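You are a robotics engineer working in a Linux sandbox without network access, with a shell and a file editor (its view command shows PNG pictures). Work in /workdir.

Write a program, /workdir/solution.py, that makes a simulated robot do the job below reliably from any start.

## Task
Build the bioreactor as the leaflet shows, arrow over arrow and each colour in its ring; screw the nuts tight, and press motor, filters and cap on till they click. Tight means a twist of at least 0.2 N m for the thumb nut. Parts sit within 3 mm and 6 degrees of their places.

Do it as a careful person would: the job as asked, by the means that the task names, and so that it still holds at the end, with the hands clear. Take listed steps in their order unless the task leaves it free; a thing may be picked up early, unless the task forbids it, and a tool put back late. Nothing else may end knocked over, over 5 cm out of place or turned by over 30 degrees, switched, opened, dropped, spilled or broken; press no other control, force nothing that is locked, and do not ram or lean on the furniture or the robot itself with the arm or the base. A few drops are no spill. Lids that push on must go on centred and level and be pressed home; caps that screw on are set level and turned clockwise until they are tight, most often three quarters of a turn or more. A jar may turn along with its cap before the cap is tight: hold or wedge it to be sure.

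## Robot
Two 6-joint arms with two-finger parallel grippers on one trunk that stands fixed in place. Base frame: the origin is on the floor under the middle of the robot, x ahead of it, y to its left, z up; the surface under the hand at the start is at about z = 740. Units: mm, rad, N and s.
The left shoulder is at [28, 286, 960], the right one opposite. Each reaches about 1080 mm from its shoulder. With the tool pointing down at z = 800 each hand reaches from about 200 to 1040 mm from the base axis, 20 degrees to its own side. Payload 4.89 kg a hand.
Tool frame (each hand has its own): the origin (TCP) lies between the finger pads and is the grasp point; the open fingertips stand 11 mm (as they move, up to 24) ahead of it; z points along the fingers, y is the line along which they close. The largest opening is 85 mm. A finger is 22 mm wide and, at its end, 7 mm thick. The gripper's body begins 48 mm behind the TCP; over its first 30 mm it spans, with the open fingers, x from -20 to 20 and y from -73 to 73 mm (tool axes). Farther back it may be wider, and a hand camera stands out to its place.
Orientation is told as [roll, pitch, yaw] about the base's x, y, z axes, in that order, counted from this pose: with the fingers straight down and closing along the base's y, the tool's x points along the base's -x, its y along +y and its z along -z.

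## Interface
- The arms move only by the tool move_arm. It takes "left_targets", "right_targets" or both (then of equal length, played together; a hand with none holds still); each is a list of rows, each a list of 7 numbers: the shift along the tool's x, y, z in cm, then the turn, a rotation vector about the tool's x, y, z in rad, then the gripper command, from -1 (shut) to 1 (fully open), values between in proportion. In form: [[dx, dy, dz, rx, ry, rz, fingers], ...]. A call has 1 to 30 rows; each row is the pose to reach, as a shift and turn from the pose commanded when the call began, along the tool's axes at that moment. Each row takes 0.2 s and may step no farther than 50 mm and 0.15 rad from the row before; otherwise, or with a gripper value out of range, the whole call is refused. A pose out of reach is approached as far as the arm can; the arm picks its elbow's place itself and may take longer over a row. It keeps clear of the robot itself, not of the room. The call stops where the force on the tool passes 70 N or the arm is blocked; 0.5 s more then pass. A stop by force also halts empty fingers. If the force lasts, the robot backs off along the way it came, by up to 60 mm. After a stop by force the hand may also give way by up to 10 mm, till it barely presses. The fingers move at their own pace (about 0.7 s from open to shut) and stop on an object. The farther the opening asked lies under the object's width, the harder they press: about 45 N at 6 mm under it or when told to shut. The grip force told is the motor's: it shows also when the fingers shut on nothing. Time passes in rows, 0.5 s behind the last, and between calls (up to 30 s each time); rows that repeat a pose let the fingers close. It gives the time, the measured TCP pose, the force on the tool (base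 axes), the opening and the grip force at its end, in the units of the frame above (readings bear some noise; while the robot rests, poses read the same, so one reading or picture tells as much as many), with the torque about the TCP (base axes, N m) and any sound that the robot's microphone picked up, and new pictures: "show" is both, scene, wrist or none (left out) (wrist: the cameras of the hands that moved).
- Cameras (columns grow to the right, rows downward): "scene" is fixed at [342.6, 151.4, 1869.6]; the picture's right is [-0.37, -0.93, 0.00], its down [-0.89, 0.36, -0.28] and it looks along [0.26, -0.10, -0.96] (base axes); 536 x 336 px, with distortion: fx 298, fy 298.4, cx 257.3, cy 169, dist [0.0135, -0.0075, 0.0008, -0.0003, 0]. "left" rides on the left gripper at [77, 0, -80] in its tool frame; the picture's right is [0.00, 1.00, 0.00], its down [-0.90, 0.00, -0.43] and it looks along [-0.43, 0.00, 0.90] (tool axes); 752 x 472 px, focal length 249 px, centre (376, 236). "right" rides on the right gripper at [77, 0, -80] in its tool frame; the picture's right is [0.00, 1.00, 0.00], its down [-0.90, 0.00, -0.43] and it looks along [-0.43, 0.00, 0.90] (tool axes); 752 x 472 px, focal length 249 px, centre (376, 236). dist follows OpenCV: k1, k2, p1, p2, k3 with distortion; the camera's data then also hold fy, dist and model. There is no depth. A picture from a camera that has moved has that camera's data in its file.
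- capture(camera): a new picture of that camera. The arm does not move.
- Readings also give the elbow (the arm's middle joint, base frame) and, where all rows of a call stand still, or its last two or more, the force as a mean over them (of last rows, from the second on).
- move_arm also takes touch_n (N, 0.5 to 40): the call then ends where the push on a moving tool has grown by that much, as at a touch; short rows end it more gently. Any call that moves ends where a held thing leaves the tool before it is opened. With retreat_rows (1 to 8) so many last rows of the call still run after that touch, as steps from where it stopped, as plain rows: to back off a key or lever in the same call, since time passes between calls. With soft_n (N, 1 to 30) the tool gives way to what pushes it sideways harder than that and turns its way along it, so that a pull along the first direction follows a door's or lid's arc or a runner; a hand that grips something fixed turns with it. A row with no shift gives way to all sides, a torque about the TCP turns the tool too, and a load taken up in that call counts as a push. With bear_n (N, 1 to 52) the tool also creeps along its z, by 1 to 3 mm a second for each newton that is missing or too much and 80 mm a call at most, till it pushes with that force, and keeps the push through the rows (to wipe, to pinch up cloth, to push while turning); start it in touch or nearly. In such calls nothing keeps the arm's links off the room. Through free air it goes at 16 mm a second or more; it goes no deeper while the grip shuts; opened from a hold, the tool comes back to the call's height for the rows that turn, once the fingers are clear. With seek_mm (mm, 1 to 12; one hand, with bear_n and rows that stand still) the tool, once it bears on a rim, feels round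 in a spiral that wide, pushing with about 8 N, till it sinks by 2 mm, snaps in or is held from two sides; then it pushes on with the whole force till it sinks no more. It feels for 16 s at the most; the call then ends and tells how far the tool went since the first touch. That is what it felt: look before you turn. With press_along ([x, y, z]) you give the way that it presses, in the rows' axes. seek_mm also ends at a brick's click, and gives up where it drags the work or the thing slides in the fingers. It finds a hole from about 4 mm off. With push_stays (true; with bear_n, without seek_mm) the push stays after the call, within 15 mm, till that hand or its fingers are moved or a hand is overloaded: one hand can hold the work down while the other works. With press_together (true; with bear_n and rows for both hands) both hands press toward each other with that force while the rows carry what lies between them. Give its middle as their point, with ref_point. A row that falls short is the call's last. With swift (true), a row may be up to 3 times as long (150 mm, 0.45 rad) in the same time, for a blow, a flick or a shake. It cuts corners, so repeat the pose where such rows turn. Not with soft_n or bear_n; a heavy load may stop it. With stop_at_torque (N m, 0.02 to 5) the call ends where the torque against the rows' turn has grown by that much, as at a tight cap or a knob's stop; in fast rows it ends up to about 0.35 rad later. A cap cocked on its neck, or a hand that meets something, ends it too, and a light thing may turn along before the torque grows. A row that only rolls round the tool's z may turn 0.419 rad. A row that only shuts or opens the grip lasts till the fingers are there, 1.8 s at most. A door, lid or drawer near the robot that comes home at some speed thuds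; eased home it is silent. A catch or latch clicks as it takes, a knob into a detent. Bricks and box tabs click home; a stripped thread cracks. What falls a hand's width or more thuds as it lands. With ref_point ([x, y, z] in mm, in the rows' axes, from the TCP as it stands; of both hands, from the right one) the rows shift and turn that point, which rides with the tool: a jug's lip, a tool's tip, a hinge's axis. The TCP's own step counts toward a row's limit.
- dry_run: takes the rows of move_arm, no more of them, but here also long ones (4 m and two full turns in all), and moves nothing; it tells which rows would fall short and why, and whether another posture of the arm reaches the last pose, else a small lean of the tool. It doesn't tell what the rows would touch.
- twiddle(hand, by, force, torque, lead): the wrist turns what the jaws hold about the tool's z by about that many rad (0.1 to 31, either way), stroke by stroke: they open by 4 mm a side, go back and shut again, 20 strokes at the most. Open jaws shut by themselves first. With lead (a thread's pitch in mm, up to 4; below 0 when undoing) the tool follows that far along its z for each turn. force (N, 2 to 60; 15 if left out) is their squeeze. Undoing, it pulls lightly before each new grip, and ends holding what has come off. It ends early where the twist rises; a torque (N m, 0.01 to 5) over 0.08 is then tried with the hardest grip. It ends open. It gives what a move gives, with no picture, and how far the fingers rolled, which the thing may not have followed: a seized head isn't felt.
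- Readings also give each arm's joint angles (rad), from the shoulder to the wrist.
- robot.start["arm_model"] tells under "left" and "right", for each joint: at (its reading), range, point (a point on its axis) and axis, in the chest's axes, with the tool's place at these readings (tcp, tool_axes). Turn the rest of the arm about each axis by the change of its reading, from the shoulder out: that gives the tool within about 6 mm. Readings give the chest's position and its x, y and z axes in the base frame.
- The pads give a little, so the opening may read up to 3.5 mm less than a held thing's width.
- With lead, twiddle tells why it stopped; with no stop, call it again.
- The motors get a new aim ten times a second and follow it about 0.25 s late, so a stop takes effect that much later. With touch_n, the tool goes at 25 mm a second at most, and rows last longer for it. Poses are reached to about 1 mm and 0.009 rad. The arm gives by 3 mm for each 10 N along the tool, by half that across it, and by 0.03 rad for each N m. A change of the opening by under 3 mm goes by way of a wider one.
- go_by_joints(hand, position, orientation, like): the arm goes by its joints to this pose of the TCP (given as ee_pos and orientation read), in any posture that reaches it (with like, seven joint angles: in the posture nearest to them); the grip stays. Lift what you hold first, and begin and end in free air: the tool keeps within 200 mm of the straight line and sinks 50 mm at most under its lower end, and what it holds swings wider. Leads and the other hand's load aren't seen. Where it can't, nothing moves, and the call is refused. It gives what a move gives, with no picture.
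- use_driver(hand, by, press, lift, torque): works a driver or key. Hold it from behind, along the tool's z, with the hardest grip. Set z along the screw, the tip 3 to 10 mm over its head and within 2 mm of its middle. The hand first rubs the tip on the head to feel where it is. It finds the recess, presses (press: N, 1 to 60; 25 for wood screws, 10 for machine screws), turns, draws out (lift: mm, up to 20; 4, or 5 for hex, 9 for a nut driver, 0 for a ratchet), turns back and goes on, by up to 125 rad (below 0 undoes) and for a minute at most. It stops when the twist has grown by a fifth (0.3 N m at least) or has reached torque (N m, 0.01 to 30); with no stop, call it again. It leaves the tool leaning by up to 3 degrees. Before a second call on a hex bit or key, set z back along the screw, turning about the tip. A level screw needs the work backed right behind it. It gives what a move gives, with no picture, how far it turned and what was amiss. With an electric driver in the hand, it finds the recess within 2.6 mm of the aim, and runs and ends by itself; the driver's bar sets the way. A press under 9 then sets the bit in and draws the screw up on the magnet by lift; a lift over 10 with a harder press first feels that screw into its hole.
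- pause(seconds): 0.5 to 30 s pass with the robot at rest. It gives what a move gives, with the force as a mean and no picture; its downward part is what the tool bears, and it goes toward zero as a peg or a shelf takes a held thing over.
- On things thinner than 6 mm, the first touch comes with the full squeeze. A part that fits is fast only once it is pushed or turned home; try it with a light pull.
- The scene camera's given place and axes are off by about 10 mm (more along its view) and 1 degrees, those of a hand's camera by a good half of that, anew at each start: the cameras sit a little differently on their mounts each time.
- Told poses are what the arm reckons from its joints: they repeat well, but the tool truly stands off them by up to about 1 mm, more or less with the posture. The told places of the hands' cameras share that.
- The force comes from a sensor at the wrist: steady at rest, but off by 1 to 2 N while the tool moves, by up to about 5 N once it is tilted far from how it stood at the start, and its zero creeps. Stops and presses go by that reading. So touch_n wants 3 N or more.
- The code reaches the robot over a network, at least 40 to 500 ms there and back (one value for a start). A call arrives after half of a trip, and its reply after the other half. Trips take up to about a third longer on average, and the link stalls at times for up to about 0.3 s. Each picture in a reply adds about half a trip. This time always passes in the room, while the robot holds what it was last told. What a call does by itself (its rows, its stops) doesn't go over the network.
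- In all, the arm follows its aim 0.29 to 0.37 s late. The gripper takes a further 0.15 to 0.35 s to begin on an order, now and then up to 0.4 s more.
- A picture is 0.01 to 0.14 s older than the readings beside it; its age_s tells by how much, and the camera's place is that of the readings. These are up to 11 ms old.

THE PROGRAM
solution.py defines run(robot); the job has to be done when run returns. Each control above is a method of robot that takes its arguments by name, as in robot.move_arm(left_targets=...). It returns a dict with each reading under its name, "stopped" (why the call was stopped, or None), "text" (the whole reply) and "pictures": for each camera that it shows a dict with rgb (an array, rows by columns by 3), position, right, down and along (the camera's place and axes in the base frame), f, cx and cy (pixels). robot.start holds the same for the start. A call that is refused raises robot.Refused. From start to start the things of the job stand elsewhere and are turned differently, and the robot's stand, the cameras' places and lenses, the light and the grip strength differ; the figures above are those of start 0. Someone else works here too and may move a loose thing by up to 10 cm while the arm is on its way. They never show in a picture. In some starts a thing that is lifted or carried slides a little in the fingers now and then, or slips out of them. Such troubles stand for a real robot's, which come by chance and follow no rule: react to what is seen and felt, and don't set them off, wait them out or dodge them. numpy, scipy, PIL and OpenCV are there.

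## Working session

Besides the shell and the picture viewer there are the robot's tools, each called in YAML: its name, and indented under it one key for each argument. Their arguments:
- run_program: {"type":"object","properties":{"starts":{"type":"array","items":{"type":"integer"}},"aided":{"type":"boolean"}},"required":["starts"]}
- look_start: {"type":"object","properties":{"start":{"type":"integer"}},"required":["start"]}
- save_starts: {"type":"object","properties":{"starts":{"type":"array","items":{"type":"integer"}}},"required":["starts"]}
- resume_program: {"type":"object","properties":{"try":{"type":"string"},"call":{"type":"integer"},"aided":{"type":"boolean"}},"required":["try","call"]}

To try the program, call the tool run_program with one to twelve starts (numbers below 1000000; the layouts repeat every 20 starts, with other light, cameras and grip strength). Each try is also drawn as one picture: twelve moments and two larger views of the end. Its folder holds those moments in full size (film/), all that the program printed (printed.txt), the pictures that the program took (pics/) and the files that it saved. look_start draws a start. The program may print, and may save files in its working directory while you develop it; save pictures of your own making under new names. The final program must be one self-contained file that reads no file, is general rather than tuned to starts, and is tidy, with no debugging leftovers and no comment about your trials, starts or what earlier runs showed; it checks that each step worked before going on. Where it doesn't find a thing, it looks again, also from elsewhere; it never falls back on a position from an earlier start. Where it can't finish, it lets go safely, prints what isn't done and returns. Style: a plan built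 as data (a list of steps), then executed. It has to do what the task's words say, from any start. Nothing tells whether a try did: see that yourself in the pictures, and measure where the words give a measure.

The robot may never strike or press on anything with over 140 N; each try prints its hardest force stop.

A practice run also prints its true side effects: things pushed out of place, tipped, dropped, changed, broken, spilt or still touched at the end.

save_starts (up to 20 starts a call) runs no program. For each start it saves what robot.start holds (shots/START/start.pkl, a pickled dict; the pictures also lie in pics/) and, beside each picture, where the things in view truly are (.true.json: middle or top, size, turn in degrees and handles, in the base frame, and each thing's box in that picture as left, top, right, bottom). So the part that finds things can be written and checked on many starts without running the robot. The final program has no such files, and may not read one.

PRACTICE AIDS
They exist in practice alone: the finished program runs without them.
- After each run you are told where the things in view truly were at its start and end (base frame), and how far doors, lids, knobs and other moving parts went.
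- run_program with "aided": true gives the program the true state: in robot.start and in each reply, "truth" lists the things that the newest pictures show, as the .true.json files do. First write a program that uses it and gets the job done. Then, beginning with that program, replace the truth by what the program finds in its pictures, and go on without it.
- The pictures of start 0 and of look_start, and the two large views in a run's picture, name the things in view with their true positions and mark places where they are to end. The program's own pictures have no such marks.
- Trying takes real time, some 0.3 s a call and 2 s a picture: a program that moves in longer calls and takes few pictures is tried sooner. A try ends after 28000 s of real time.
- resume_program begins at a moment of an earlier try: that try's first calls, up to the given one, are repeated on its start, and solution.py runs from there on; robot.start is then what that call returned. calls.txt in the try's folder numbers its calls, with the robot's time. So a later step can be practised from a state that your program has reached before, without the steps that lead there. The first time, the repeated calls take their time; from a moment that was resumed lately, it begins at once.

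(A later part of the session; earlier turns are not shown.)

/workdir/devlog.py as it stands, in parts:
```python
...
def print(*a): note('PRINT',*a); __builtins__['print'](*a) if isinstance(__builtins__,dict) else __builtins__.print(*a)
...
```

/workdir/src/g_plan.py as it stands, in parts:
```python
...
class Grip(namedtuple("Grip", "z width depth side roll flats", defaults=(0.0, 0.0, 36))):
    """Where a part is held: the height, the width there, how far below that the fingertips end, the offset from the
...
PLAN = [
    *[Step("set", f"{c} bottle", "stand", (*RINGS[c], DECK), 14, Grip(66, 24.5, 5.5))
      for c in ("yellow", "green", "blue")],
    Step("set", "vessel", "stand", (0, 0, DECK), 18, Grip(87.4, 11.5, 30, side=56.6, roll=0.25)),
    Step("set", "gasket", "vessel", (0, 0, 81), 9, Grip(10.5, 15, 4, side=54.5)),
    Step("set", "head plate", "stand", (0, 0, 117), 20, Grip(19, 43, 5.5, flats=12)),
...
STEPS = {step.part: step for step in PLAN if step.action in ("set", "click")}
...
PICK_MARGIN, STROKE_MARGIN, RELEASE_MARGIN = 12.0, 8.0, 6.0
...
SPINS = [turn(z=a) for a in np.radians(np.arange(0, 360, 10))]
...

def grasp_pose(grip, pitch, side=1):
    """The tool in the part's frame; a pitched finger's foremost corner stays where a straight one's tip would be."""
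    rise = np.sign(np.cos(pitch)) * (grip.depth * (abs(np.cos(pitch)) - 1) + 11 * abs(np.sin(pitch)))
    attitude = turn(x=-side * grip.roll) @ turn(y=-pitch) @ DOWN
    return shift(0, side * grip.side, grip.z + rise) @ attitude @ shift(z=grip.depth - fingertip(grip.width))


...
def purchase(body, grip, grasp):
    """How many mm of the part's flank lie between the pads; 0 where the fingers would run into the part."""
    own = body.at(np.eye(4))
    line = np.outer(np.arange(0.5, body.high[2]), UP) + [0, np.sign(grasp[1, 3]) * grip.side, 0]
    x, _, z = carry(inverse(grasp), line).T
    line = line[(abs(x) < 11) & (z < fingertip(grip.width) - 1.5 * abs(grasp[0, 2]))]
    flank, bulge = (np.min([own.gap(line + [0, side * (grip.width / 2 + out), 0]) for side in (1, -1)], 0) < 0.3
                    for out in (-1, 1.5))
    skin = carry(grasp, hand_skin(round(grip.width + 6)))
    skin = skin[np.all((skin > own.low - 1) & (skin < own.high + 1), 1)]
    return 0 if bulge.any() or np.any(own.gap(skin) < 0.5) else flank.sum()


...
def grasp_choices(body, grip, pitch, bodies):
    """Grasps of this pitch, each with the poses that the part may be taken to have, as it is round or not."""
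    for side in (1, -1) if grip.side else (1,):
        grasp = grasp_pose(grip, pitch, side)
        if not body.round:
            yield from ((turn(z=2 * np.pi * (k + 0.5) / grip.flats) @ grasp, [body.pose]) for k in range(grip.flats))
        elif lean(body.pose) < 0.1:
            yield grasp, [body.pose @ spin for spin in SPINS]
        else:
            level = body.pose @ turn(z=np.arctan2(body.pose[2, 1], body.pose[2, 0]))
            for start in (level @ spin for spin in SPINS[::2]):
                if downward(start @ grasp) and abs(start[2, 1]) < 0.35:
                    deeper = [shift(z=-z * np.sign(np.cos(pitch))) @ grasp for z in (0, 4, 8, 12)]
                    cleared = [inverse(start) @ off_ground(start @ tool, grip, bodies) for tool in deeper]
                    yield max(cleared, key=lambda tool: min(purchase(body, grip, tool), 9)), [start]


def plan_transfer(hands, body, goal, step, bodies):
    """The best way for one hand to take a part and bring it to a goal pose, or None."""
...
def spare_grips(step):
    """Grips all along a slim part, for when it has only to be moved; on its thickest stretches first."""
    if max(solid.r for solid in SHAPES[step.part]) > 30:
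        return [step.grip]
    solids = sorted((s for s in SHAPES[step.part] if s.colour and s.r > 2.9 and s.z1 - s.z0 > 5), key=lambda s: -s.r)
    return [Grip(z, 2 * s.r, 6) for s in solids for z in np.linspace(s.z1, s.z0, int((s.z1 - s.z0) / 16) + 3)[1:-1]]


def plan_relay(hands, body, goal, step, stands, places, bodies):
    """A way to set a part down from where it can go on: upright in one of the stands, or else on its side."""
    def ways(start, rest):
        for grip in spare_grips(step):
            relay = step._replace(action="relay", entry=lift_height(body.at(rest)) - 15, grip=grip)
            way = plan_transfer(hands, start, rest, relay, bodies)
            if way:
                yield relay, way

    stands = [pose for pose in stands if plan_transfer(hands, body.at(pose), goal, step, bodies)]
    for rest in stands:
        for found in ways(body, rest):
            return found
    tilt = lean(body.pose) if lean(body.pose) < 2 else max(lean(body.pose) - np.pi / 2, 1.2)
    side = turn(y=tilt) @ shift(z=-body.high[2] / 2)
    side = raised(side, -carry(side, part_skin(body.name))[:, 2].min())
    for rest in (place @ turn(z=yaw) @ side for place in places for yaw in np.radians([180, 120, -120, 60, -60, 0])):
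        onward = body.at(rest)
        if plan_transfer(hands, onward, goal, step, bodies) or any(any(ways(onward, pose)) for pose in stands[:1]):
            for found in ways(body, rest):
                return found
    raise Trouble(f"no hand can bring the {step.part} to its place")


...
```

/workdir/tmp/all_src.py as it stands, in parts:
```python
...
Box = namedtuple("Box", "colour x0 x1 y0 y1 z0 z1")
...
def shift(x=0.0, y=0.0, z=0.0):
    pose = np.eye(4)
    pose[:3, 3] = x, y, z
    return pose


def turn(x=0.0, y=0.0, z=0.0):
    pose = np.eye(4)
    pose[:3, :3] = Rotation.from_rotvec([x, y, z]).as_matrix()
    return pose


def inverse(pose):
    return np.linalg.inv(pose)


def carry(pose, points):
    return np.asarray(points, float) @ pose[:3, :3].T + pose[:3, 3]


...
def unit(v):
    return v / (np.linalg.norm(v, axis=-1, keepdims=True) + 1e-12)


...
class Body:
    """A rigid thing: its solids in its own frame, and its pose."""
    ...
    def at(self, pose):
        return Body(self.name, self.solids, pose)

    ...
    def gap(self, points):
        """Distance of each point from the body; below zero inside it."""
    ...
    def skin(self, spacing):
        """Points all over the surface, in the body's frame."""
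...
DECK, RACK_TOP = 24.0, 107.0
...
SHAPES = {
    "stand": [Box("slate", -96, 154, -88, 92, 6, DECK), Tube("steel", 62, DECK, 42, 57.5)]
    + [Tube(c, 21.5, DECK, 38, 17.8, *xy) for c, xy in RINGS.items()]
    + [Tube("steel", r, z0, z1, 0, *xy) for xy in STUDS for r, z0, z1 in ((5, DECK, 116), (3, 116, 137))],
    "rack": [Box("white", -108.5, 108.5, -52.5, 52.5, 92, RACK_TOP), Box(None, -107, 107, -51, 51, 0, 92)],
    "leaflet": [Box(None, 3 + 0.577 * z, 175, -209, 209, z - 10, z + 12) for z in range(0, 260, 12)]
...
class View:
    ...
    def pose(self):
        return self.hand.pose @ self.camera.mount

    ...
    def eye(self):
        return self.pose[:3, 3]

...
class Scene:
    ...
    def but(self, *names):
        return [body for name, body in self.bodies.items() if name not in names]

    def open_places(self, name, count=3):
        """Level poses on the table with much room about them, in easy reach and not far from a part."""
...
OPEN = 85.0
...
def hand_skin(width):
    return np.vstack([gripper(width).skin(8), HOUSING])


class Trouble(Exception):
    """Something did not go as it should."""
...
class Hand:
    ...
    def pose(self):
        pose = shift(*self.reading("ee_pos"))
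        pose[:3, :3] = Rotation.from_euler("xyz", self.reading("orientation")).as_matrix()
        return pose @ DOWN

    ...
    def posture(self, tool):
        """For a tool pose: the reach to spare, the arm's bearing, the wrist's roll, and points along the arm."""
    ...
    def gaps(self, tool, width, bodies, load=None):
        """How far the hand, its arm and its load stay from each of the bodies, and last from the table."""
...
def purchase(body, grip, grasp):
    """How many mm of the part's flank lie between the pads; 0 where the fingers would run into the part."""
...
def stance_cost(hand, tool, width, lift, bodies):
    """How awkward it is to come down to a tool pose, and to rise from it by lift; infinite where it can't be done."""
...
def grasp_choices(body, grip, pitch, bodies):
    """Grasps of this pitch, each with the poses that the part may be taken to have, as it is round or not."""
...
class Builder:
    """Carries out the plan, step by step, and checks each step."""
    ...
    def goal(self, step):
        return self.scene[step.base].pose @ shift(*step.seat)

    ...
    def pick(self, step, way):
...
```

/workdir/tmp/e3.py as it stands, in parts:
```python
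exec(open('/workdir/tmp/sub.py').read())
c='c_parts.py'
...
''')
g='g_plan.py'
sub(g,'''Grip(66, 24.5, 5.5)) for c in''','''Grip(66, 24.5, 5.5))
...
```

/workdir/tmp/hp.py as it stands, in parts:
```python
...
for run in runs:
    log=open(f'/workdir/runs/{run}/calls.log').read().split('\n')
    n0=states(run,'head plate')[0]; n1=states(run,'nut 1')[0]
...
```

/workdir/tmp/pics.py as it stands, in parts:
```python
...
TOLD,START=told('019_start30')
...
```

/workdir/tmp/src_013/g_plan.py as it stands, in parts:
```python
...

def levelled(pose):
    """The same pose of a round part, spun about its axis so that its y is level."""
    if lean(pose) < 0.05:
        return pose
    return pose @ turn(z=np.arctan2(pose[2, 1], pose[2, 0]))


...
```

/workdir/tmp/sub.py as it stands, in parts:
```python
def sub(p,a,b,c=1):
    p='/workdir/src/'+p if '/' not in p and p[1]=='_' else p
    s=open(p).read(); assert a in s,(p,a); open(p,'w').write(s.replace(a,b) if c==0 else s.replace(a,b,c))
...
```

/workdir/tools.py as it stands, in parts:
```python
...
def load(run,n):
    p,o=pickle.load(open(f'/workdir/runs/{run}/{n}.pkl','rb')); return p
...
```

```bash
cd /workdir && ls runs | tr '\n' ' '; echo; for d in runs/01[0-9]* runs/020*; do s=$(grep -h -E "^[a-z0-9 ]+: (the|no|there|a|turning)|Not done|is built" $d/printed.txt 2>/dev/null | cut -c1-70 | uniq -c | awk '{$1=$1};1' | tr '\n' ';'); echo "$(basename $d): $s"; done | cut -c1-420
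```

```text
002_start1 003_start0 004_start0 005_start0 006_start0 006_start1 006_start2 006_start3 006_start4 006_start5 006_start6 006_start7 006_start8 006_start9 007_start0 008_start0 009_start0 010_start0 011_start0 012_start0 013_start1 013_start2 013_start5 014_start0 014_start10 014_start3 014_start4 015_start11 015_start12 015_start16 015_start4 016_start12 016_start13 016_start3 016_start4 017_start28 017_start31 017_start34 017_start35 017_start36 017_start37 017_start38 017_start39 018_start20 018_start21 018_start22 018_start25 018_start26 018_start27 018_start29 018_start30 018_start32 018_start33 018_start34 018_start39 019_start20 019_start21 019_start22 019_start27 019_start28 019_start29 019_start30 019_start31 019_start33 019_start34 019_start35 019_start38 020_start23 020_start24 020_start40 020_start41 020_start42 020_start45 020_start46 020_start47 020_start48 020_start49 020_start50 020_start52 
010_start0: 1 Not done: the head plate slipped out of the fingers;
011_start0: 
012_start0: 1 head plate: the head plate is not where it was;1 nut 1: the nut 1 is not where it was;
013_start1: 1 nut 3: the nut 3 is not where it was;2 nuts: the nuts do not get tight;2 nuts: the fingers met something at the nut 3;1 Not done: the fingers met something at the nut 3;
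013_start2: 1 head plate: the head plate is not where it was;1 head plate: the head plate slipped out of the fingers;1 sampling pipe: the sampling pipe slipped out of the fingers;1 motor: the motor did not click;3 motor: no hand can bring the motor to its place;1 Not done: no hand can bring the motor to its place;
013_start5: 1 motor: the motor did not click;3 motor: the motor does not go in;1 Not done: the motor does not go in;
014_start0: 1 vessel: the vessel slipped;6 cap: the cap is not where it was;1 Not done: click cap, click air filter, click exhaust filter;
014_start10: 1 temperature probe: the temperature probe does not go in;3 temperature probe: the temperature probe is nowhere to be seen;
014_start3: 2 head plate: the head plate does not go in;2 oxygen probe: the oxygen probe does not go in;4 oxygen probe: no hand can bring the oxygen probe to its place;1 Not done: set oxygen probe, set acidity probe, set sampling pipe, set;
014_start4: 2 vessel: the left arm was stopped on its way: stopped in row 10 (left h;1 vessel: the vessel slipped;3 vessel: the vessel is nowhere to be seen;1 Not done: set vessel, set gasket, set head plate, screw nut 1, screw n;
015_start11: 1 vessel: the vessel is not where it was;1 The bioreactor is built.;
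015_start12: 1 air filter: the air filter is nowhere to be seen;1 air filter: the air filter is not where it was;1 air filter: the air filter is nowhere to be seen;1 air filter: the air filter is not where it was;1 air filter: the air filter is nowhere to be seen;
015_start16: 1 cap: the cap is not where it was;1 The bioreactor is built.;
015_start4: 1 stirrer: no hand can bring the stirrer to its place;5 stirrer: the stirrer is nowhere to be seen;1 Not done: set stirrer, set temperature probe, set oxygen probe, set ac;
016_start12: 1 yellow bottle: the yellow bottle was dropped for practice;1 nut 1: the nut 1 was dropped for practice;1 temperature probe: the temperature probe was dropped for practice;1 cap: the cap was dropped for practice;1 air filter: the air filter had to be set down first;1 The bioreactor is built.;
016_start13: 1 gasket: the gasket was dropped for practice;1 head plate: the head plate was dropped for practice;1 nut 2: the nut 2 was dropped for practice;1 stirrer: the stirrer was dropped for practice;1 sparger: the sparger was dropped for practice;4 sparger: the sparger is not where it was;1 motor: the motor was dropped for practice;1 exhaust filter: the exhaust filter was dropped for practice;1 The bioreactor i
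016_start3: 1 gasket: the gasket is not where it was;1 The bioreactor is built.;
016_start4: 1 vessel: the vessel slipped;1 nut 1: the nut 1 is not where it was;1 The bioreactor is built.;
017_start28: 1 The bioreactor is built.;
017_start31: 1 air filter: the air filter is not where it was;1 The bioreactor is built.;
017_start34: 1 vessel: the vessel is not where it was;1 head plate: the head plate does not go in;5 head plate: the head plate is not where it was;1 The bioreactor is built.;
017_start35: 1 yellow bottle: the yellow bottle slipped;1 cap: a move was refused: row 1 steps farther than a row can; nothing m;1 The bioreactor is built.;
017_start36: 1 The bioreactor is built.;
017_start37: 1 The bioreactor is built.;
017_start38: 1 The bioreactor is built.;
017_start39: 1 stirrer: the stirrer slipped;7 stirrer: the left arm fell short;1 Not done: set stirrer, set temperature probe, set oxygen probe, set ac;
018_start20: 1 The bioreactor is built.;
018_start21: 1 vessel: the vessel slipped;1 The bioreactor is built.;
018_start22: 1 yellow bottle: the yellow bottle slipped;1 vessel: the vessel slipped;1 motor: the motor slipped;1 The bioreactor is built.;
018_start25: 1 The bioreactor is built.;
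018_start26: 1 The bioreactor is built.;
018_start27: 1 nut 1: the nut 1 is not where it was;1 The bioreactor is built.;
018_start29: 1 The bioreactor is built.;
018_start30: 2 gasket: the gasket slipped;1 head plate: the head plate does not go in;1 The bioreactor is built.;
018_start32: 1 air filter: the air filter had to be set down first;3 air filter: the air filter is nowhere to be seen;1 The bioreactor is built.;
018_start33: 1 The bioreactor is built.;
018_start34: 1 The bioreactor is built.;
018_start39: 1 green bottle: the green bottle slipped;1 The bioreactor is built.;
019_start20: 
019_start21: 1 head plate: the head plate slipped;
019_start22: 1 head plate: the head plate slipped;
019_start27: 
019_start28: 1 gasket: the gasket is not where it was;
019_start29: 
019_start30: 
019_start31: 
019_start33: 1 blue bottle: the blue bottle slipped;1 blue bottle: the blue bottle had to be set down first;1 gasket: the gasket slipped;
019_start34: 
019_start35: 
019_start38: 
020_start23: 1 vessel: the vessel slipped;1 nut 3: the nut 3 slipped;1 The bioreactor is built.;
020_start24: 1 The bioreactor is built.;
020_start40: 1 The bioreactor is built.;
020_start41: 1 gasket: the gasket slipped;1 oxygen probe: the oxygen probe slipped;1 acidity probe: the acidity probe slipped;1 The bioreactor is built.;
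020_start42: 1 gasket: the fingers met something at the gasket;1 The bioreactor is built.;
020_start45: 1 The bioreactor is built.;
020_start46: 1 vessel: the vessel is not where it was;1 The bioreactor is built.;
020_start47: 1 yellow bottle: the yellow bottle slipped;7 yellow bottle: no hand can bring the yellow bottle to its place;1 Not done: set yellow bottle, set green bottle, set blue bottle, set ve;
020_start48: 1 yellow bottle: the yellow bottle slipped;1 The bioreactor is built.;
020_start49: 1 The bioreactor is built.;
020_start50: 1 temperature probe: the temperature probe does not go in;7 temperature probe: the temperature probe is nowhere to be seen;1 Not done: set temperature probe, set oxygen probe, set acidity probe,;
020_start52: 1 nut 2: the nut 2 is not where it was;1 air filter: the air filter had to be set down first;1 The bioreactor is built.;
```

```bash
cd /workdir && sed -n 370,402p runs/020_start50/calls.txt | tr '\n' ';'; echo; ls runs/020_start50/pics | grep png | awk -F_ '$1>370 && $1<410' | tr '\n' ' '; cat tmp/d50b.py; cat devlog.py
```

```text
370 1100.9 s move_arm;371 1104.3 s move_arm;372 1107.7 s move_arm;373 1111.1 s move_arm;374 1117.7 s move_arm;375 1121.0 s move_arm;376 1124.7 s move_arm;377 1127.9 s move_arm;378 1133.3 s move_arm;379 1137.4 s move_arm;380 1140.8 s move_arm;381 1143.2 s move_arm;382 1146.6 s move_arm;383 1149.8 s move_arm;384 1153.6 s move_arm;385 1157.4 s move_arm;386 1161.2 s move_arm;387 1171.3 s move_arm;388 1174.9 s move_arm;389 1178.3 s move_arm;390 1181.7 s move_arm;391 1187.5 s move_arm;392 1191.6 s move_arm;393 1195.0 s move_arm;394 1198.5 s move_arm;395 1201.9 s move_arm;396 1208.4 s move_arm;397 1212.0 s move_arm;398 1215.8 s move_arm;399 1219.4 s move_arm;400 1224.9 s move_arm;401 1228.7 s move_arm;402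 1232.4 s move_arm;
372_right.png 373_right.png 374_right.png 379_right.png 380_right.png 385_right.png 386_right.png 392_right.png 393_right.png 398_right.png 399_right.png 407_right.png 408_left.png 409_right.png exec(open('/workdir/tmp/pics.py').read())
run='020_start50'
P,C=pickle.load(open('tmp/s50.pkl','rb'))
class Rb: pass
rb=Rb(); rb.start=START; B=Builder(rb); cams={h.name:h.camera for h in B.hands}
for h,c in cams.items(): c.mount,c.grey=C[h]
S=B.scene; S.bodies={k:Body(k,SHAPES[k],p) for k,p in P.items()}
for st in PLAN:
    if st.part=='temperature probe': break
    if st.action=='set': S[st.part].pose=B.goal(st); B.built.append(st.part)
    if st.action=='screw': S[st.part].pose=B.goal(st)@shift(z=-6)
step=STEPS['temperature probe']
B.track('head plate',view(run,372,cams,36))
body=S[step.part]
for n in (373,374):
    v=view(run,n,cams,28); body,t=B.refit(body,v,CLOSE); S.bodies[step.part]=body
tool=v.hand.pose
print('tool',tool[:3,3],'lean',np.degrees(lean(tool@DOWN)))
grasp=grasp_pose(step.grip,np.radians(12))
held=inverse(tool)@body.pose; print('held',held[:3,3],rotvec(held),'ideal',inverse(grasp)[:3,3])
class H: pass
hand=H(); hand.load=body.at(clamped(held,step.grip,grasp))
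ims=[]
for n in (379,380,385,386,392,393,398,399):
    v=view(run,n,cams,15.6); hand.pose=v.hand.pose
    B.look_at_load(hand,step.grip,v)
    if n<399: B.track('head plate',v)
    b=S[step.part]; port=B.goal(step)[:3,3]+79*UP if n<399 else B.rack_hole(step.part)[:3,3]+79*UP
    print(n,'tip-port',b.place-port,'lean',np.degrees(lean(b.pose)))
    uv=v.pixels(b.place); x,y=uv.astype(int)
    ims.append(draw(v,[b,S['head plate']],S.but(),s=9,box=(x-21,y-24,x+21,y+24)))
TL.mont(ims,4,'tmp/a.png',(379,380,385,386,392,393,398,399))
# ---- development wrapper (not part of the final program)
import pickle as _pk, base64 as _b64, traceback as _tb, time as _time
class _Log:
    def __init__(s,r):
        s._r=r; s.start=r.start; s.Refused=r.Refused; s.n=_N0; s.f=open('calls.log','w'); s.p=open('replies.pkl','wb'); s.keep(None,None,r.start)
    def keep(s,name,k,o):
        o=dict(o); o['pictures']={c:{**p,'rgb':cv2.imencode('.png',p['rgb'])[1]} for c,p in (o.get('pictures') or {}).items()}
        _pk.dump((s.n,name,k,o),s.p); s.p.flush()
    def __getattr__(s,name):
        fn=getattr(s._r,name)
        def call(**k):
            if _time.time()-_T0>_WALL: note('WATCHDOG'); raise SystemError('wall')
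            o=fn(**k); s.n+=1; s.keep(name,k,o)
            h=k.get('hand') or k.get('camera') or ('left' if 'left_targets' in k else 'right')
            opt=' '.join(f'{a}={np.round(b,2) if isinstance(b,(list,float)) else b}' for a,b in k.items() if not a.endswith('_targets') and b!='none')
            rows=k.get(h+'_targets')
            line=f"#{s.n} {name if name!='move_arm' else ''}{h[0]} {opt}"
            if rows: line+=f" n={len(rows)} {[round(v,2) for v in rows[-1]]}".replace(', ',',').replace('-0.0,','0,').replace('0.0,','0,')
            if h+'_ee_pos' in o:
                line+=f" -> t={o['time']} p={o[h+'_ee_pos']} o={o[h+'_orientation']} F={o[h+'_force']} T={o[h+'_torque']} w={o[h+'_gripper_width']} g={o[h+'_grip_force']}".replace(', ',',')
                ex=[l for l in o['text'].split('\n') if l and not l.startswith(('left_','right_','time','chest','left joints','right joints','pictures','stopped'))]
                if o['stopped']: line+=f" STOP={o['stopped'].split(';')[0]}"
                if ex: line+=f" {ex}"
            s.f.write(line+'\n'); s.f.flush()
            return o
        return call
def print(*a): note('PRINT',*a); __builtins__['print'](*a) if isinstance(__builtins__,dict) else __builtins__.print(*a)
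def note(*a):
    _LOG.f.write('   >> '+' '.join(str(x) for x in a)+'\n'); _LOG.f.flush()
def _save(self,part):
    st=dict(n=_LOG.n,part=part,poses={k:b.pose for k,b in self.scene.bodies.items()},built=list(self.built),spread=self.scene.spread,cams={h.name:(h.camera.mount,h.camera.grey,h.opening) for h in self.hands})
    _pk.dump(st,open(f'state_{_LOG.n:04d}.pkl','wb')); note('STATE',_LOG.n,part,'cpu',round(_time.process_time()),'wall',round(_time.time()-_T0))
_survey=Builder.survey
def _survey2(self):
    if self.scene.bodies: _save(self,'survey')
    return _survey(self)
Builder.survey=_survey2
_do=Builder.do
def _do2(self,step):
    if any(w in step.part or w==step.action for w in _SKIP.get(_KEY,_SKIP.get(None,()))): return
    if step.part in self.built and step.action!='screw': return
    _save(self,step.part)
    if step.part==_UNTIL or step.part==_UNTILS.get(_KEY): raise SystemError('until')
    return _do(self,step)
Builder.do=_do2
_attempt=Builder.attempt
def _attempt2(self,step):
    if not _GOON: return _attempt(self,step)
    if step.base and step.base not in self.built and self.scene.bodies: return True
    if not _attempt(self,step): print('DEV GAVE UP',step.part)
    return True
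Builder.attempt=_attempt2
_insert=Builder.insert
_DROPPED=set()
def _insert2(self,hand,step,seat):
    for w in _DROP.get(_KEY,_DROP.get(None,())):
        w,_,share=w.partition('@')
        if w in step.part and step.part not in _DROPPED:
            _DROPPED.add(step.part)
            tool=raised(self.scene[step.base].pose@seat@inverse(hand.load.pose),step.entry+16)
            self.park(next(o for o in self.hands if o is not hand))
            poses=hand.path([*plan_route(hand,tool,self.scene.but(step.part)),tool],45)
            k=max(1,int(len(poses)*float(share or 0.3))); note('DEV DROP',step.part,k,len(poses))
            hand.play(poses[:k]); hand.load=None; hand.grip(hand.width+14); hand.grip(0)
            raise Trouble(f'the {step.part} was dropped for practice')
    return _insert(self,hand,step,seat)
Builder.insert=_insert2
_init=Builder.__init__
def _init2(self,robot):
    if _STATE:
        st=_pk.loads(_b64.b64decode(_STATE)); robot.start={**st['start'],**{k:v for k,v in robot.start.items() if k!='pictures'},'pictures':st['start']['pictures']}
    _init(self,robot); globals()['_B']=self
    if _STATE:
        self.scene.bodies={k:Body(k,SHAPES[k],np.array(p)) for k,p in st['poses'].items()}; self.built=st['built']; self.scene.spread=np.array(st['spread'])
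        for h in self.hands:
            m,g,h.opening=st['cams'][h.name]; h.camera.mount=np.array(m); h.camera.grey=np.array(g,np.float32); h.reply={**h.reply,'pictures':{}}
        if _RESURVEY: self.survey()
Builder.__init__=_init2
_run=run
def run(robot):
    global _LOG,_T0,_KEY
    _KEY=tuple(round(v) for v in robot.start['left_ee_pos'][:2])
    _T0=_time.time()
    np.set_printoptions(precision=3,suppress=True,linewidth=170)
    _LOG=_Log(robot)
    try: _run(_LOG)
    except SystemError: pass
    except Exception: note(_tb.format_exc()); print(_tb.format_exc()[-600:])
    note('END wall',round(_time.time()-_T0))
```

```bash
cd /workdir && cat tmp/sub.py && cp -r src tmp/src_020 && cat > tmp/e1.py <<'E'
exec(open('/workdir/tmp/sub.py').read())
sub('g_plan.py','''def plan_relay(hands, body, goal, step, stands, places, bodies):
''','''def endwise_ways(hands, body, step, places, bodies):
    """Ways to take a short part that lies hemmed in by its two ends, as if it were a block, and lay it in the open."""
    r, _, length = body.high
    relay = step._replace(action="relay", entry=10, grip=Grip(length / 2, length, min(r / 2, 6), flats=2))
    block = Body(body.name, [Box(None, -length / 2, length / 2, -r, r, length / 2 - r, length / 2 + r)],
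                 levelled(body.pose) @ shift(z=length / 2) @ turn(y=np.pi / 2) @ shift(z=-length / 2))
    for place, yaw in product(places if length + PICK_MARGIN < OPEN and r < 30 else (), (0, np.pi / 2)):
        way = plan_transfer(hands, block, place @ turn(z=yaw) @ shift(z=r - length / 2), relay, bodies)
        if way:
            yield relay, way._replace(grasp=inverse(body.pose) @ way.pick)


def plan_relay(hands, body, goal, step, stands, places, bodies):
''')
sub('g_plan.py','''                return found
    raise Trouble(f"no hand''','''                return found
    for found in endwise_ways(hands, body, step, places, bodies):
        return found
    raise Trouble(f"no hand''')
sub('g_plan.py','''            level = body.pose @ turn(z=np.arctan2(body.pose[2, 1], body.pose[2, 0]))
            for start in (level @ spin for spin in SPINS[::2]):
''','''            for start in (levelled(body.pose) @ spin for spin in SPINS[::2]):
''')
sub('g_plan.py','''def grasp_pose(grip''','''def levelled(pose):
    """The pose, spun about its z so that its y lies level."""
    return pose @ turn(z=np.arctan2(pose[2, 1], pose[2, 0]))


def grasp_pose(grip''')
E
python3 tmp/e1.py; cat dev.py | head -20
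cat > tmp/d47b.py <<'E'
exec(open('/workdir/tmp/pics.py').read())
import time
class Rb: pass
rb=Rb(); rb.start=START; B=Builder(rb)
st=pickle.load(open('tmp/s47.pkl','rb'))
sc=B.scene; sc.bodies={k:Body(k,SHAPES[k],p) for k,p in st['poses'].items()}; sc.spread=st['spread']
name='yellow bottle'; step=STEPS[name]
t=time.time()
places=sc.open_places(name)
for r,w in endwise_ways(B.hands,sc[name],step,places,sc.but(name)):
    print(r.grip,w.cost,w.hand.name,w.pick.round(2),w.hand.gaps(w.pick,84.5,sc.but(name)).min(),(w.place@inverse(w.grasp)).round(2)); break
print(time.time()-t)
E
python3 tmp/d47b.py
```

```text
def sub(p,a,b,c=1):
    p='/workdir/src/'+p if '/' not in p and p[1]=='_' else p
    s=open(p).read(); assert a in s,(p,a); open(p,'w').write(s.replace(a,b) if c==0 else s.replace(a,b,c))
def between(p,a,b,new):
    p='/workdir/src/'+p
    s=open(p).read(); i=s.index(a); j=s.index(b,i) if b else len(s); open(p,'w').write(s[:i]+new+s[j:])
import glob,sys,pickle,os
sys.path.insert(0,'/workdir')
import tools as TL
_src=''.join(open(f).read() for f in sorted(glob.glob('/workdir/src/*.py')))
open('/workdir/tmp/all_src.py','w').write(_src)
exec(compile(_src,'/workdir/tmp/all_src.py','exec'))
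np.set_printoptions(precision=2,suppress=True,linewidth=170)
MOUNT=np.eye(4); MOUNT[:3,3]=[77,0,-80]
_a=np.arcsin(0.43); MOUNT[:3,:3]=np.array([[0,1,0],[-np.cos(_a),0,-np.sin(_a)],[-np.sin(_a),0,np.cos(_a)]]).T
def hand_pose(o,h):
    T=shift(*o[h+'_ee_pos']); T[:3,:3]=Rotation.from_euler('xyz',o[h+'_orientation']).as_matrix()@np.diag([-1.,1,-1]); return T
def mk(p,cam,o,h): return View(p,cam,gripper(o[h+'_gripper_width'],hand_pose(o,h)))
def dm(c):
    T=inverse(MOUNT)@c.mount; return np.r_[T[:3,3],1000*rotvec(T)]
def draw(v,bodies,others=(),s=3,box=None,pad=15):
    E=[visible_edges(b,v,others)[1] for b in bodies]
    U=np.vstack(E)
    if box is None:
        if not len(U): return np.zeros((50,50,3),np.uint8)
        lo=np.maximum(U.min(0)-pad,0).astype(int); hi=(U.max(0)+pad).astype(int); box=(*lo,*hi)
1.1667437553405762
```

```bash
cd /workdir && cat >> tmp/d47b.py <<'E'
body=sc[name]; r,_,length=body.high; grip=Grip(length/2,length,6,flats=2)
block = Body(body.name, [Box(None, -length / 2, length / 2, -r, r, length / 2 - r, length / 2 + r)],
                 levelled(body.pose) @ shift(z=length / 2) @ turn(y=np.pi / 2) @ shift(z=-length / 2))
print(block.pose)
st=sc['stand']
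for p in (-36,-24,-12,0,12,24,36):
    for g,starts in grasp_choices(block,grip,np.radians(p),sc.but(name)):
        T=starts[0]@g
        sk=carry(T,hand_skin(84)); gp=st.gap(sk); i=gp.argmin()
        print(p,T[:3,2],purchase(block,grip,g),[ (h.gaps(T,84.5,sc.but(name)).min().round(1), round(h.posture(T).spare), stance_cost(h,T,84.5,25,sc.but(name))) for h in B.hands], hand_skin(84)[i], carry(inverse(st.pose),sk[i]))
E
python3 tmp/d47b.py
```

```text
1.158984899520874
[[  1.     0.01   0.01 706.85]
 [ -0.01   1.    -0.   -30.47]
 [ -0.01   0.     1.   743.31]
 [  0.     0.     0.     1.  ]]
-36 [-0.01 -0.59 -0.81] 0 [(np.float64(-2.8), 74, inf), (np.float64(-2.8), 114, inf)] [ 12.    28.67 -36.53] [ 59.53 -43.42  89.62]
-36 [-0.    0.59 -0.81] 0 [(np.float64(12.7), 122, np.float64(3.0393706711546304)), (np.float64(12.7), 34, np.float64(3.901570877071944))] [-11.    49.    11.47] [89.81 32.06 36.66]
-24 [-0.01 -0.41 -0.91] 0 [(np.float64(-2.9), 106, inf), (np.float64(-2.9), 110, inf)] [ 12.    28.67 -60.  ] [ 59.63 -43.24 112.37]
-24 [-0.    0.41 -0.91] 0 [(np.float64(12.4), 117, np.float64(2.042008173152695)), (np.float64(12.4), 68, np.float64(2.0901383905724646))] [ 11.   -42.    11.47] [ 65.43 -57.49  46.78]
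-12 [-0.01 -0.21 -0.98] 0 [(np.float64(-3.1), 137, inf), (np.float64(-3.1), 106, inf)] [ -4.    28.67 -60.  ] [ 58.63 -43.2  109.36]
-12 [-0.01  0.21 -0.98] 0 [(np.float64(3.5), 112, np.float64(5.8598770304862855)), (np.float64(3.5), 101, np.float64(5.6913132561188355))] [ 20.   -28.67 -36.53] [ 67.1  -43.88  91.4 ]
0 [-0.01  0.   -1.  ] 0 [(np.float64(-2.4), 167, inf), (np.float64(-2.4), 100, inf)] [-20.    28.67 -60.  ] [ 57.06 -43.1  109.56]
0 [-0.01  0.   -1.  ] 0 [(np.float64(-2.4), 106, inf), (np.float64(-2.4), 134, inf)] [ 20.   -28.67 -60.  ] [ 57.06 -43.1  109.56]
12 [-0.01  0.21 -0.98] 0 [(np.float64(3.5), 174, np.float64(5.6625016561862624)), (np.float64(3.5), 93, np.float64(5.955367364672662))] [-20.    28.67 -36.53] [ 67.1  -43.88  91.4 ]
12 [-0.01 -0.21 -0.98] 0 [(np.float64(-3.1), 99, inf), (np.float64(-3.1), 163, inf)] [  4.   -28.67 -60.  ] [ 58.63 -43.2  109.36]
24 [-0.    0.41 -0.91] 0 [(np.float64(12.4), 169, np.float64(1.8807843866270288)), (np.float64(12.4), 68, np.float64(2.3794120739385236))] [-11.    42.    11.47] [ 65.43 -57.49  46.78]
24 [-0.01 -0.41 -0.91] 0 [(np.float64(-2.9), 90, inf), (np.float64(-2.9), 176, inf)] [-12.   -28.67 -60.  ] [ 59.63 -43.24 112.37]
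36 [-0.    0.59 -0.81] 0 [(np.float64(12.7), 164, np.float64(2.909283090583024)), (np.float64(12.7), 34, np.float64(4.243515185258783))] [ 11.   -49.    11.47] [89.81 32.06 36.66]
36 [-0.01 -0.59 -0.81] 0 [(np.float64(-2.8), 74, inf), (np.float64(-2.8), 172, inf)] [-12.   -28.67 -36.53] [ 59.53 -43.42  89.62]
```

```bash
cd /workdir && cat > tmp/e1.py <<'E'
exec(open('/workdir/tmp/sub.py').read())
sub('g_plan.py','''    own = body.at(np.eye(4))
''','''    own, across = body.at(np.eye(4)), unit(grasp[:3, 1] * [1, 1, 0])
''')
sub('g_plan.py','''own.gap(line + [0, side * (grip.width / 2 + out), 0]) for side''','''own.gap(line + side * (grip.width / 2 + out) * across) for side''')
E
python3 tmp/e1.py; python3 tmp/d47b.py | head -12
cat > tmp/mc1.py <<'E'
"""how often a bottle lying on the deck can be taken"""
exec(open('/workdir/tmp/pics.py').read())
import time,sys
class Rb: pass
rb=Rb(); rb.start=START; B=Builder(rb)
rng=np.random.default_rng(int(sys.argv[1]))
def any_side(body,step,others):
    for grip in spare_grips(step):
        for pitch in np.radians([90,78,102,66,114,54,126]):
          for sg in (1,-1):
            for g,starts in grasp_choices(body,grip,sg*pitch,others):
                if purchase(body,grip,g)>2 and any(np.isfinite(stance_cost(h,starts[0]@g,grip.span+PICK_MARGIN,25,others)) for h in B.hands): return True
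    return False
res=[]
for trial in range(int(sys.argv[2])):
    n=rng.integers(20)
    S=B.scene; S.bodies={k:Body(k,SHAPES[k],p) for k,p in pickle.load(open(f'tmp/scene{n}.pkl','rb')).items()}
    S.spread=np.percentile([b.place for b in S.but('leaflet')],[0,100],0)
    k=rng.integers(3)
    for st in PLAN[:k]: S[st.part].pose=B.goal(st)
    step=PLAN[k]; body=S[step.part]; others=S.but(step.part)
    sk=body.skin(4)
    while True:
        x,y,a=rng.uniform(-96,154),rng.uniform(-88,92),rng.uniform(0,6.28)
        body.pose=S['stand'].pose@shift(x,y,DECK+16.9)@turn(z=a)@turn(y=np.pi/2)@shift(z=-36)
        if np.hypot(x,y)>50 and min(o.gap(carry(body.pose,sk)).min() for o in others)>-0.3: break
    s=any_side(body,step,others)
    e=s or any(True for _ in endwise_ways(B.hands,body,step,S.open_places(step.part),others))
    res.append((s,e)); print(n,k,round(x),round(y),round(np.degrees(a)),s,e,flush=True)
print(np.mean(res,0))
E
ls tmp/scene*.pkl | wc -l; (timeout 500 python3 tmp/mc1.py 1 40 > tmp/mc_a.txt & timeout 500 python3 tmp/mc1.py 2 40 > tmp/mc_b.txt; wait); grep -h False tmp/mc_?.txt; tail -qn1 tmp/mc_?.txt; wc -l tmp/mc_?.txt
```

```text
Grip(z=np.float64(36.25), width=np.float64(72.5), depth=6, side=0.0, roll=0.0, flats=2) 8.059875714957387 right [[ -0.01  -1.    -0.   707.21]
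 [ -0.95   0.01   0.31 -33.49]
 [ -0.31   0.01  -0.95 791.97]
 [  0.     0.     0.     1.  ]] 8.64248512854841 [[  -0.     -0.     -1.    553.21]
 [   0.     -1.     -0.   -480.38]
 [  -1.     -0.      0.    756.9 ]
 [   0.      0.      0.      1.  ]]
0.09686994552612305
[[  1.     0.01   0.01 706.85]
 [ -0.01   1.    -0.   -30.47]
 [ -0.01   0.     1.   743.31]
 [  0.     0.     0.     1.  ]]
11
0 1 -46 90 273 True True
 3 tmp/mc_a.txt
 0 tmp/mc_b.txt
 3 totalTraceback (most recent call last):
  File "/workdir/tmp/mc1.py", line 17, in <module>
    S=B.scene; S.bodies={k:Body(k,SHAPES[k],p) for k,p in pickle.load(open(f'tmp/scene{n}.pkl','rb')).items()}
                                                                      ~~~~^^^^^^^^^^^^^^^^^^^^^^^^^^
FileNotFoundError: [Errno 2] No such file or directory: 'tmp/scene16.pkl'
Traceback (most recent call last):
  File "/workdir/tmp/mc1.py", line 17, in <module>
    S=B.scene; S.bodies={k:Body(k,SHAPES[k],p) for k,p in pickle.load(open(f'tmp/scene{n}.pkl','rb')).items()}
                                                                      ~~~~^^^^^^^^^^^^^^^^^^^^^^^^^^
FileNotFoundError: [Errno 2] No such file or directory: 'tmp/scene16.pkl'
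```

```bash
cd /workdir && sed -i "s/n=rng.integers(20)/n=rng.choice([int(re.findall(r'\\\\d+',f)[0]) for f in glob.glob('tmp\/scene[0-9]*.pkl')])/" tmp/mc1.py && grep -n "n=rng" tmp/mc1.py; (timeout 400 python3 tmp/mc1.py 1 50 > tmp/mc_a.txt & timeout 400 python3 tmp/mc1.py 2 50 > tmp/mc_b.txt; wait); grep -h False tmp/mc_?.txt; tail -qn1 tmp/mc_?.txt; wc -l tmp/mc_?.txt
```

```text
16:    n=rng.choice([int(re.findall(r'\d+',f)[0]) for f in glob.glob('tmp/scene[0-9]*.pkl')])
7 2 56 65 142 False False
2 2 85 15 266 False True
[1. 1.]
[0.96 0.98]
  51 tmp/mc_a.txt
  51 tmp/mc_b.txt
 102 total
```

```bash
cd /workdir && for f in runs/01[3-9]*/calls.log; do grep -B3 -H "PRINT.*slipped" $f | grep -v STATE | cut -c1-230 | sed 's/runs\///; s/\/calls.log//; s/F=.*w=/w=/; s/o=\[[^]]*\]//'; done 2>/dev/null | grep -v "^--" | cut -c1-200 | head -80
```

```text
013_start2-#33 l  n=1 [0,0,0,0,0,0,-1.0] -> t=137.6 p=[784.6,240.4,775.9]  w=43.0 g=43.2
013_start2-#34 l  n=3 [0,-0.01,-2.5,0,0,0,-1.0] -> t=139.1 p=[784.0,240.5,800.9]  w=43.0 g=42.6
013_start2-#35 l show=wrist n=15 [-1.48,-25.67,-12.73,0,0,-0.2,-1.0] -> t=141.8 p=[781.5,227.1,948.2]  w=0.0 g=34.2 STOP=stopped in row 9 (left hand): the
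013_start2:   >> PRINT head plate: the head plate slipped out of the fingers
013_start2-   >>   refit sampling pipe 0.73 [ 0.36 -0.43 -0.01] 0.6981
013_start2-#74 r  n=1 [0,0,0,0,0,0,-1.0] -> t=279.4 p=[789.8,-405.4,877.9]  w=16.1 g=42.5
013_start2-#75 r  n=10 [-0.01,0.02,-8.6,0,0,0,-1.0] -> t=282.5 p=[789.7,-405.5,963.0]  w=0.0 g=34.7 STOP=stopped in row 10 (right hand): the held thing 
013_start2:   >> PRINT sampling pipe: the sampling pipe slipped out of the fingers
014_start0-   >>   refit vessel 0.68 [-0.32  0.25 -0.  ] 0.3491
014_start0-#52 l  n=1 [0,0,0,0,0,0,-1.0] -> t=169.9 p=[539.1,433.8,839.7]  w=11.6 g=44.9
014_start0-#53 l  n=3 [0,-0.01,-2.5,0,0,0,-1.0] -> t=171.2 p=[539.0,433.5,865.1]  w=2.4 g=2.2
014_start0:   >> PRINT vessel: the vessel slipped
014_start0-#54 l  n=1 [-0.01,0.04,0.05,0,0,0,-1.0] -> t=172.3 p=[538.7,433.7,863.9]  w=0.0 g=36.0 STOP=stopped in row 1 (left hand): the held thing left the to
014_start0:   >> PRINT While letting go: the vessel slipped
014_start4-#68 l  n=1 [0,0,0,0,0,0,-1.0] -> t=261.6 p=[576.1,470.5,839.3]  w=11.7 g=20.8 ['stops so far: 2, the hardest at 88 N']
014_start4-#69 l  n=3 [0,0,-2.5,0,0,0,-1.0] -> t=262.9 p=[575.7,470.8,864.2]  w=11.7 g=21.4 ['stops so far: 2, the hardest at 88 N']
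014_start4-#70 l show=wrist n=25 [3.31,-53.75,-2.91,-0.01,0,0.84,-1.0] -> t=268.9 p=[737.0,-46.8,938.3]  w=10.9 g=21.4 STOP=stopped in row 25 (left hand
014_start4:   >> PRINT vessel: the vessel slipped
016_start4-#55 l  n=1 [0,0,0,0,0,0,-1.0] -> t=202.7 p=[599.4,496.7,823.2]  w=11.7 g=21.1
016_start4-#56 l  n=3 [0,0.63,-2.42,0,0,0,-1.0] -> t=204.1 p=[598.6,496.4,848.1]  w=11.7 g=20.9
016_start4-#57 l show=wrist n=26 [6.11,-52.83,-16.88,0,-0.21,0.81,-1.0] -> t=206.5 p=[598.6,496.1,976.3]  w=0.0 g=17.0 STOP=stopped in row 7 (left hand): the h
016_start4:   >> PRINT vessel: the vessel slipped
017_start35-#17 r  n=1 [0,0,0,0,0,0,-1.0] -> t=86.5 p=[810.2,-226.1,825.3]  w=24.8 g=32.4
017_start35-#18 r  n=3 [0,0,-2.5,0,0,0,-1.0] -> t=87.8 p=[810.1,-226.1,850.6]  w=24.8 g=31.6
017_start35-#19 r show=wrist n=17 [21.13,15.12,-2.91,0,0,-0.03,-1.0] -> t=90.5 p=[730.1,-169.4,963.8]  w=0.0 g=24.3 STOP=stopped in row 10 (right hand): the hel
017_start35:   >> PRINT yellow bottle: the yellow bottle slipped
017_start39-#263 r  n=1 [0,0,0,0,0,0,-1.0] -> t=850.0 p=[586.0,-464.4,866.9]  w=29.7 g=36.5
017_start39-#264 r  n=3 [0,0.01,-2.5,0,0,0,-1.0] -> t=851.5 p=[585.8,-464.1,892.1]  w=29.7 g=36.5
017_start39-#265 r show=wrist n=20 [5.17,48.99,-13.0,0.01,0,-0.75,-1.0] -> t=855.6 p=[669.3,-128.8,1045.3]  w=0.0 g=29.9 STOP=stopped in row 17 (right hand): 
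017_start39:   >> PRINT stirrer: the stirrer slipped
018_start21-#51 l  n=1 [0,0,0,0,0,0,-1.0] -> t=149.8 p=[532.8,485.5,823.3]  w=11.6 g=32.5
018_start21-#52 l  n=3 [0,-0.6,-2.43,0,0,0,-1.0] -> t=151.1 p=[532.6,485.3,847.8]  w=11.6 g=32.3
018_start21-#53 l show=wrist n=24 [-2.37,-45.22,7.67,0.01,0.16,0.64,-1.0] -> t=153.6 p=[536.8,479.9,984.6]  w=0.0 g=26.3 STOP=stopped in row 9 (left hand): t
018_start21:   >> PRINT vessel: the vessel slipped
018_start22-#17 r  n=1 [0,0,0,0,0,0,-1.0] -> t=66.8 p=[627.0,-462.0,824.9]  w=24.8 g=39.8
018_start22-#18 r  n=3 [0,0,-2.5,0,0,0,-1.0] -> t=68.1 p=[626.6,-461.9,850.2]  w=24.8 g=40.0
018_start22-#19 r show=wrist n=20 [0.53,34.6,-2.93,0,0,-0.45,-1.0] -> t=71.6 p=[725.0,-182.1,986.2]  w=0.0 g=31.5 STOP=stopped in row 15 (right hand): the
018_start22:   >> PRINT yellow bottle: the yellow bottle slipped
018_start22-#71 l  n=1 [0,0,0,0,0,0,-1.0] -> t=211.2 p=[526.4,417.4,822.0]  w=11.6 g=40.0
018_start22-#72 l  n=3 [-0.01,-0.6,-2.43,0,0,0,-1.0] -> t=212.5 p=[525.9,417.4,846.7]  w=11.6 g=39.4
018_start22-#73 l show=wrist n=23 [-7.61,-42.08,7.08,0.01,0.15,0.58,-1.0] -> t=215.0 p=[532.2,406.0,983.3]  w=0.0 g=32.0 STOP=stopped in row 9 (left han
018_start22:   >> PRINT vessel: the vessel slipped
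018_start22-#386 r  n=1 [0,0,0,0,0,0,-1.0] -> t=1097.9 p=[551.7,-384.0,791.8]  w=32.0 g=39.3
018_start22-#387 r  n=3 [0,0,-2.5,0,0,0,-1.0] -> t=1099.2 p=[551.7,-384.3,817.0]  w=29.9 g=1.5
018_start22-#388 r show=wrist n=20 [-11.24,39.91,-16.35,0,0,-0.62,-1.0] -> t=1100.3 p=[551.3,-384.4,820.1]  w=0.0 g=32.4 STOP=stopped in row 2 (right hand): the
018_start22:   >> PRINT motor: the motor slipped
018_start30-   >>   refit gasket 0.69 285 [-0.14  1.43 -0.  ] 0.3491
018_start30-#63 r  n=1 [0,0,0,0,0,0,-1.0] -> t=226.1 p=[650.8,-82.5,771.6]  w=15.6 g=35.1
018_start30-#64 r  n=3 [-0.01,0,-2.5,0,0,0,-1.0] -> t=227.8 p=[650.3,-82.5,796.3]  w=0.8 g=2.3
018_start30:   >> PRINT gasket: the gasket slipped
018_start30-#82 r  n=1 [0,0,0,0,0,0,-1.0] -> t=303.4 p=[655.0,-87.0,771.9]  w=15.6 g=34.6
018_start30-#83 r  n=3 [0.01,-0.01,-2.5,0,0,0,-1.0] -> t=305.0 p=[654.6,-87.0,797.1]  w=15.6 g=34.5
018_start30-#84 r show=wrist n=17 [-14.33,-2.46,-10.54,-0.01,-0.01,0.69,-1.0] -> t=308.9 p=[777.1,-64.6,933.8]  w=0.0 g=26.6 STOP=stopped in row 14 (right ha
018_start30:   >> PRINT gasket: the gasket slipped
018_start39-#28 r  n=1 [0,0,0,0,0,0,-1.0] -> t=107.9 p=[664.7,-384.6,825.8]  w=24.8 g=36.7
018_start39-#29 r  n=3 [0,-0.01,-2.5,0,0,0,-1.0] -> t=109.4 p=[664.7,-384.7,850.4]  w=24.8 g=37.0
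018_start39-#30 r show=wrist n=25 [10.38,51.09,-3.15,0,0,-0.4,-1.0] -> t=112.3 p=[663.3,-330.0,983.9]  w=0.0 g=29.7 STOP=stopped in row 10 (right hand): the 
018_start39:   >> PRINT green bottle: the green bottle slipped
019_start21-#74 l  n=1 [0,0,0,0,0,0,-1.0] -> t=225.7 p=[751.5,444.5,776.4]  w=42.4 g=32.6
019_start21-#75 l  n=3 [-0.02,-0.01,-2.5,0,0,0,-1.0] -> t=227.1 p=[752.2,444.8,801.4]  w=42.4 g=32.5
019_start21-#76 l show=wrist n=21 [28.34,-27.91,-12.99,0.01,0,1.61,-1.0] -> t=229.6 p=[752.9,442.3,949.4]  w=0.0 g=21.3 STOP=stopped in row 8 (left hand): t
019_start21:   >> PRINT head plate: the head plate slipped
019_start22-#74 l  n=1 [0,0,0,0,0,0,-1.0] -> t=228.1 p=[739.5,266.5,776.6]  w=42.3 g=39.6
019_start22-#75 l  n=3 [0,0,-2.5,0,0,0,-1.0] -> t=229.4 p=[739.1,266.6,801.3]  w=42.3 g=40.2
019_start22-#76 l show=wrist n=16 [-9.1,-26.09,-12.88,0,-0.01,-0.21,-1.0] -> t=232.0 p=[737.8,229.7,950.5]  w=0.0 g=31.9 STOP=stopped in row 10 (left hand):
019_start22:   >> PRINT head plate: the head plate slipped
019_start33-#39 r  n=1 [0,0,0,0,0,0,-1.0] -> t=134.7 p=[562.5,-544.3,825.9]  w=25.0 g=19.9
019_start33-#40 r  n=3 [-0.01,0.01,-2.5,0,0,0,-1.0] -> t=136.0 p=[562.0,-544.3,850.3]  w=25.0 g=19.7
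019_start33-#41 r show=wrist n=19 [2.58,34.81,-2.86,0,0,-1.05,-1.0] -> t=139.6 p=[690.7,-277.5,966.2]  w=0.0 g=16.2 STOP=stopped in row 15 (right hand): the h
019_start33:   >> PRINT blue bottle: the blue bottle slipped
019_start33-#122 r  n=1 [0,0,0,0,0,0,-1.0] -> t=439.1 p=[630.0,26.6,771.7]  w=16.0 g=20.3
019_start33-#123 r  n=3 [0,0,-2.5,0,0,0,-1.0] -> t=440.5 p=[629.8,26.4,797.0]  w=16.0 g=20.0
019_start33-#124 r show=wrist n=16 [-2.91,-23.08,-10.49,0,0,0.35,-1.0] -> t=442.8 p=[643.9,8.0,933.3]  w=0.0 g=16.6 STOP=stopped in row 8 (right hand): t
019_start33:   >> PRINT gasket: the gasket slipped
```

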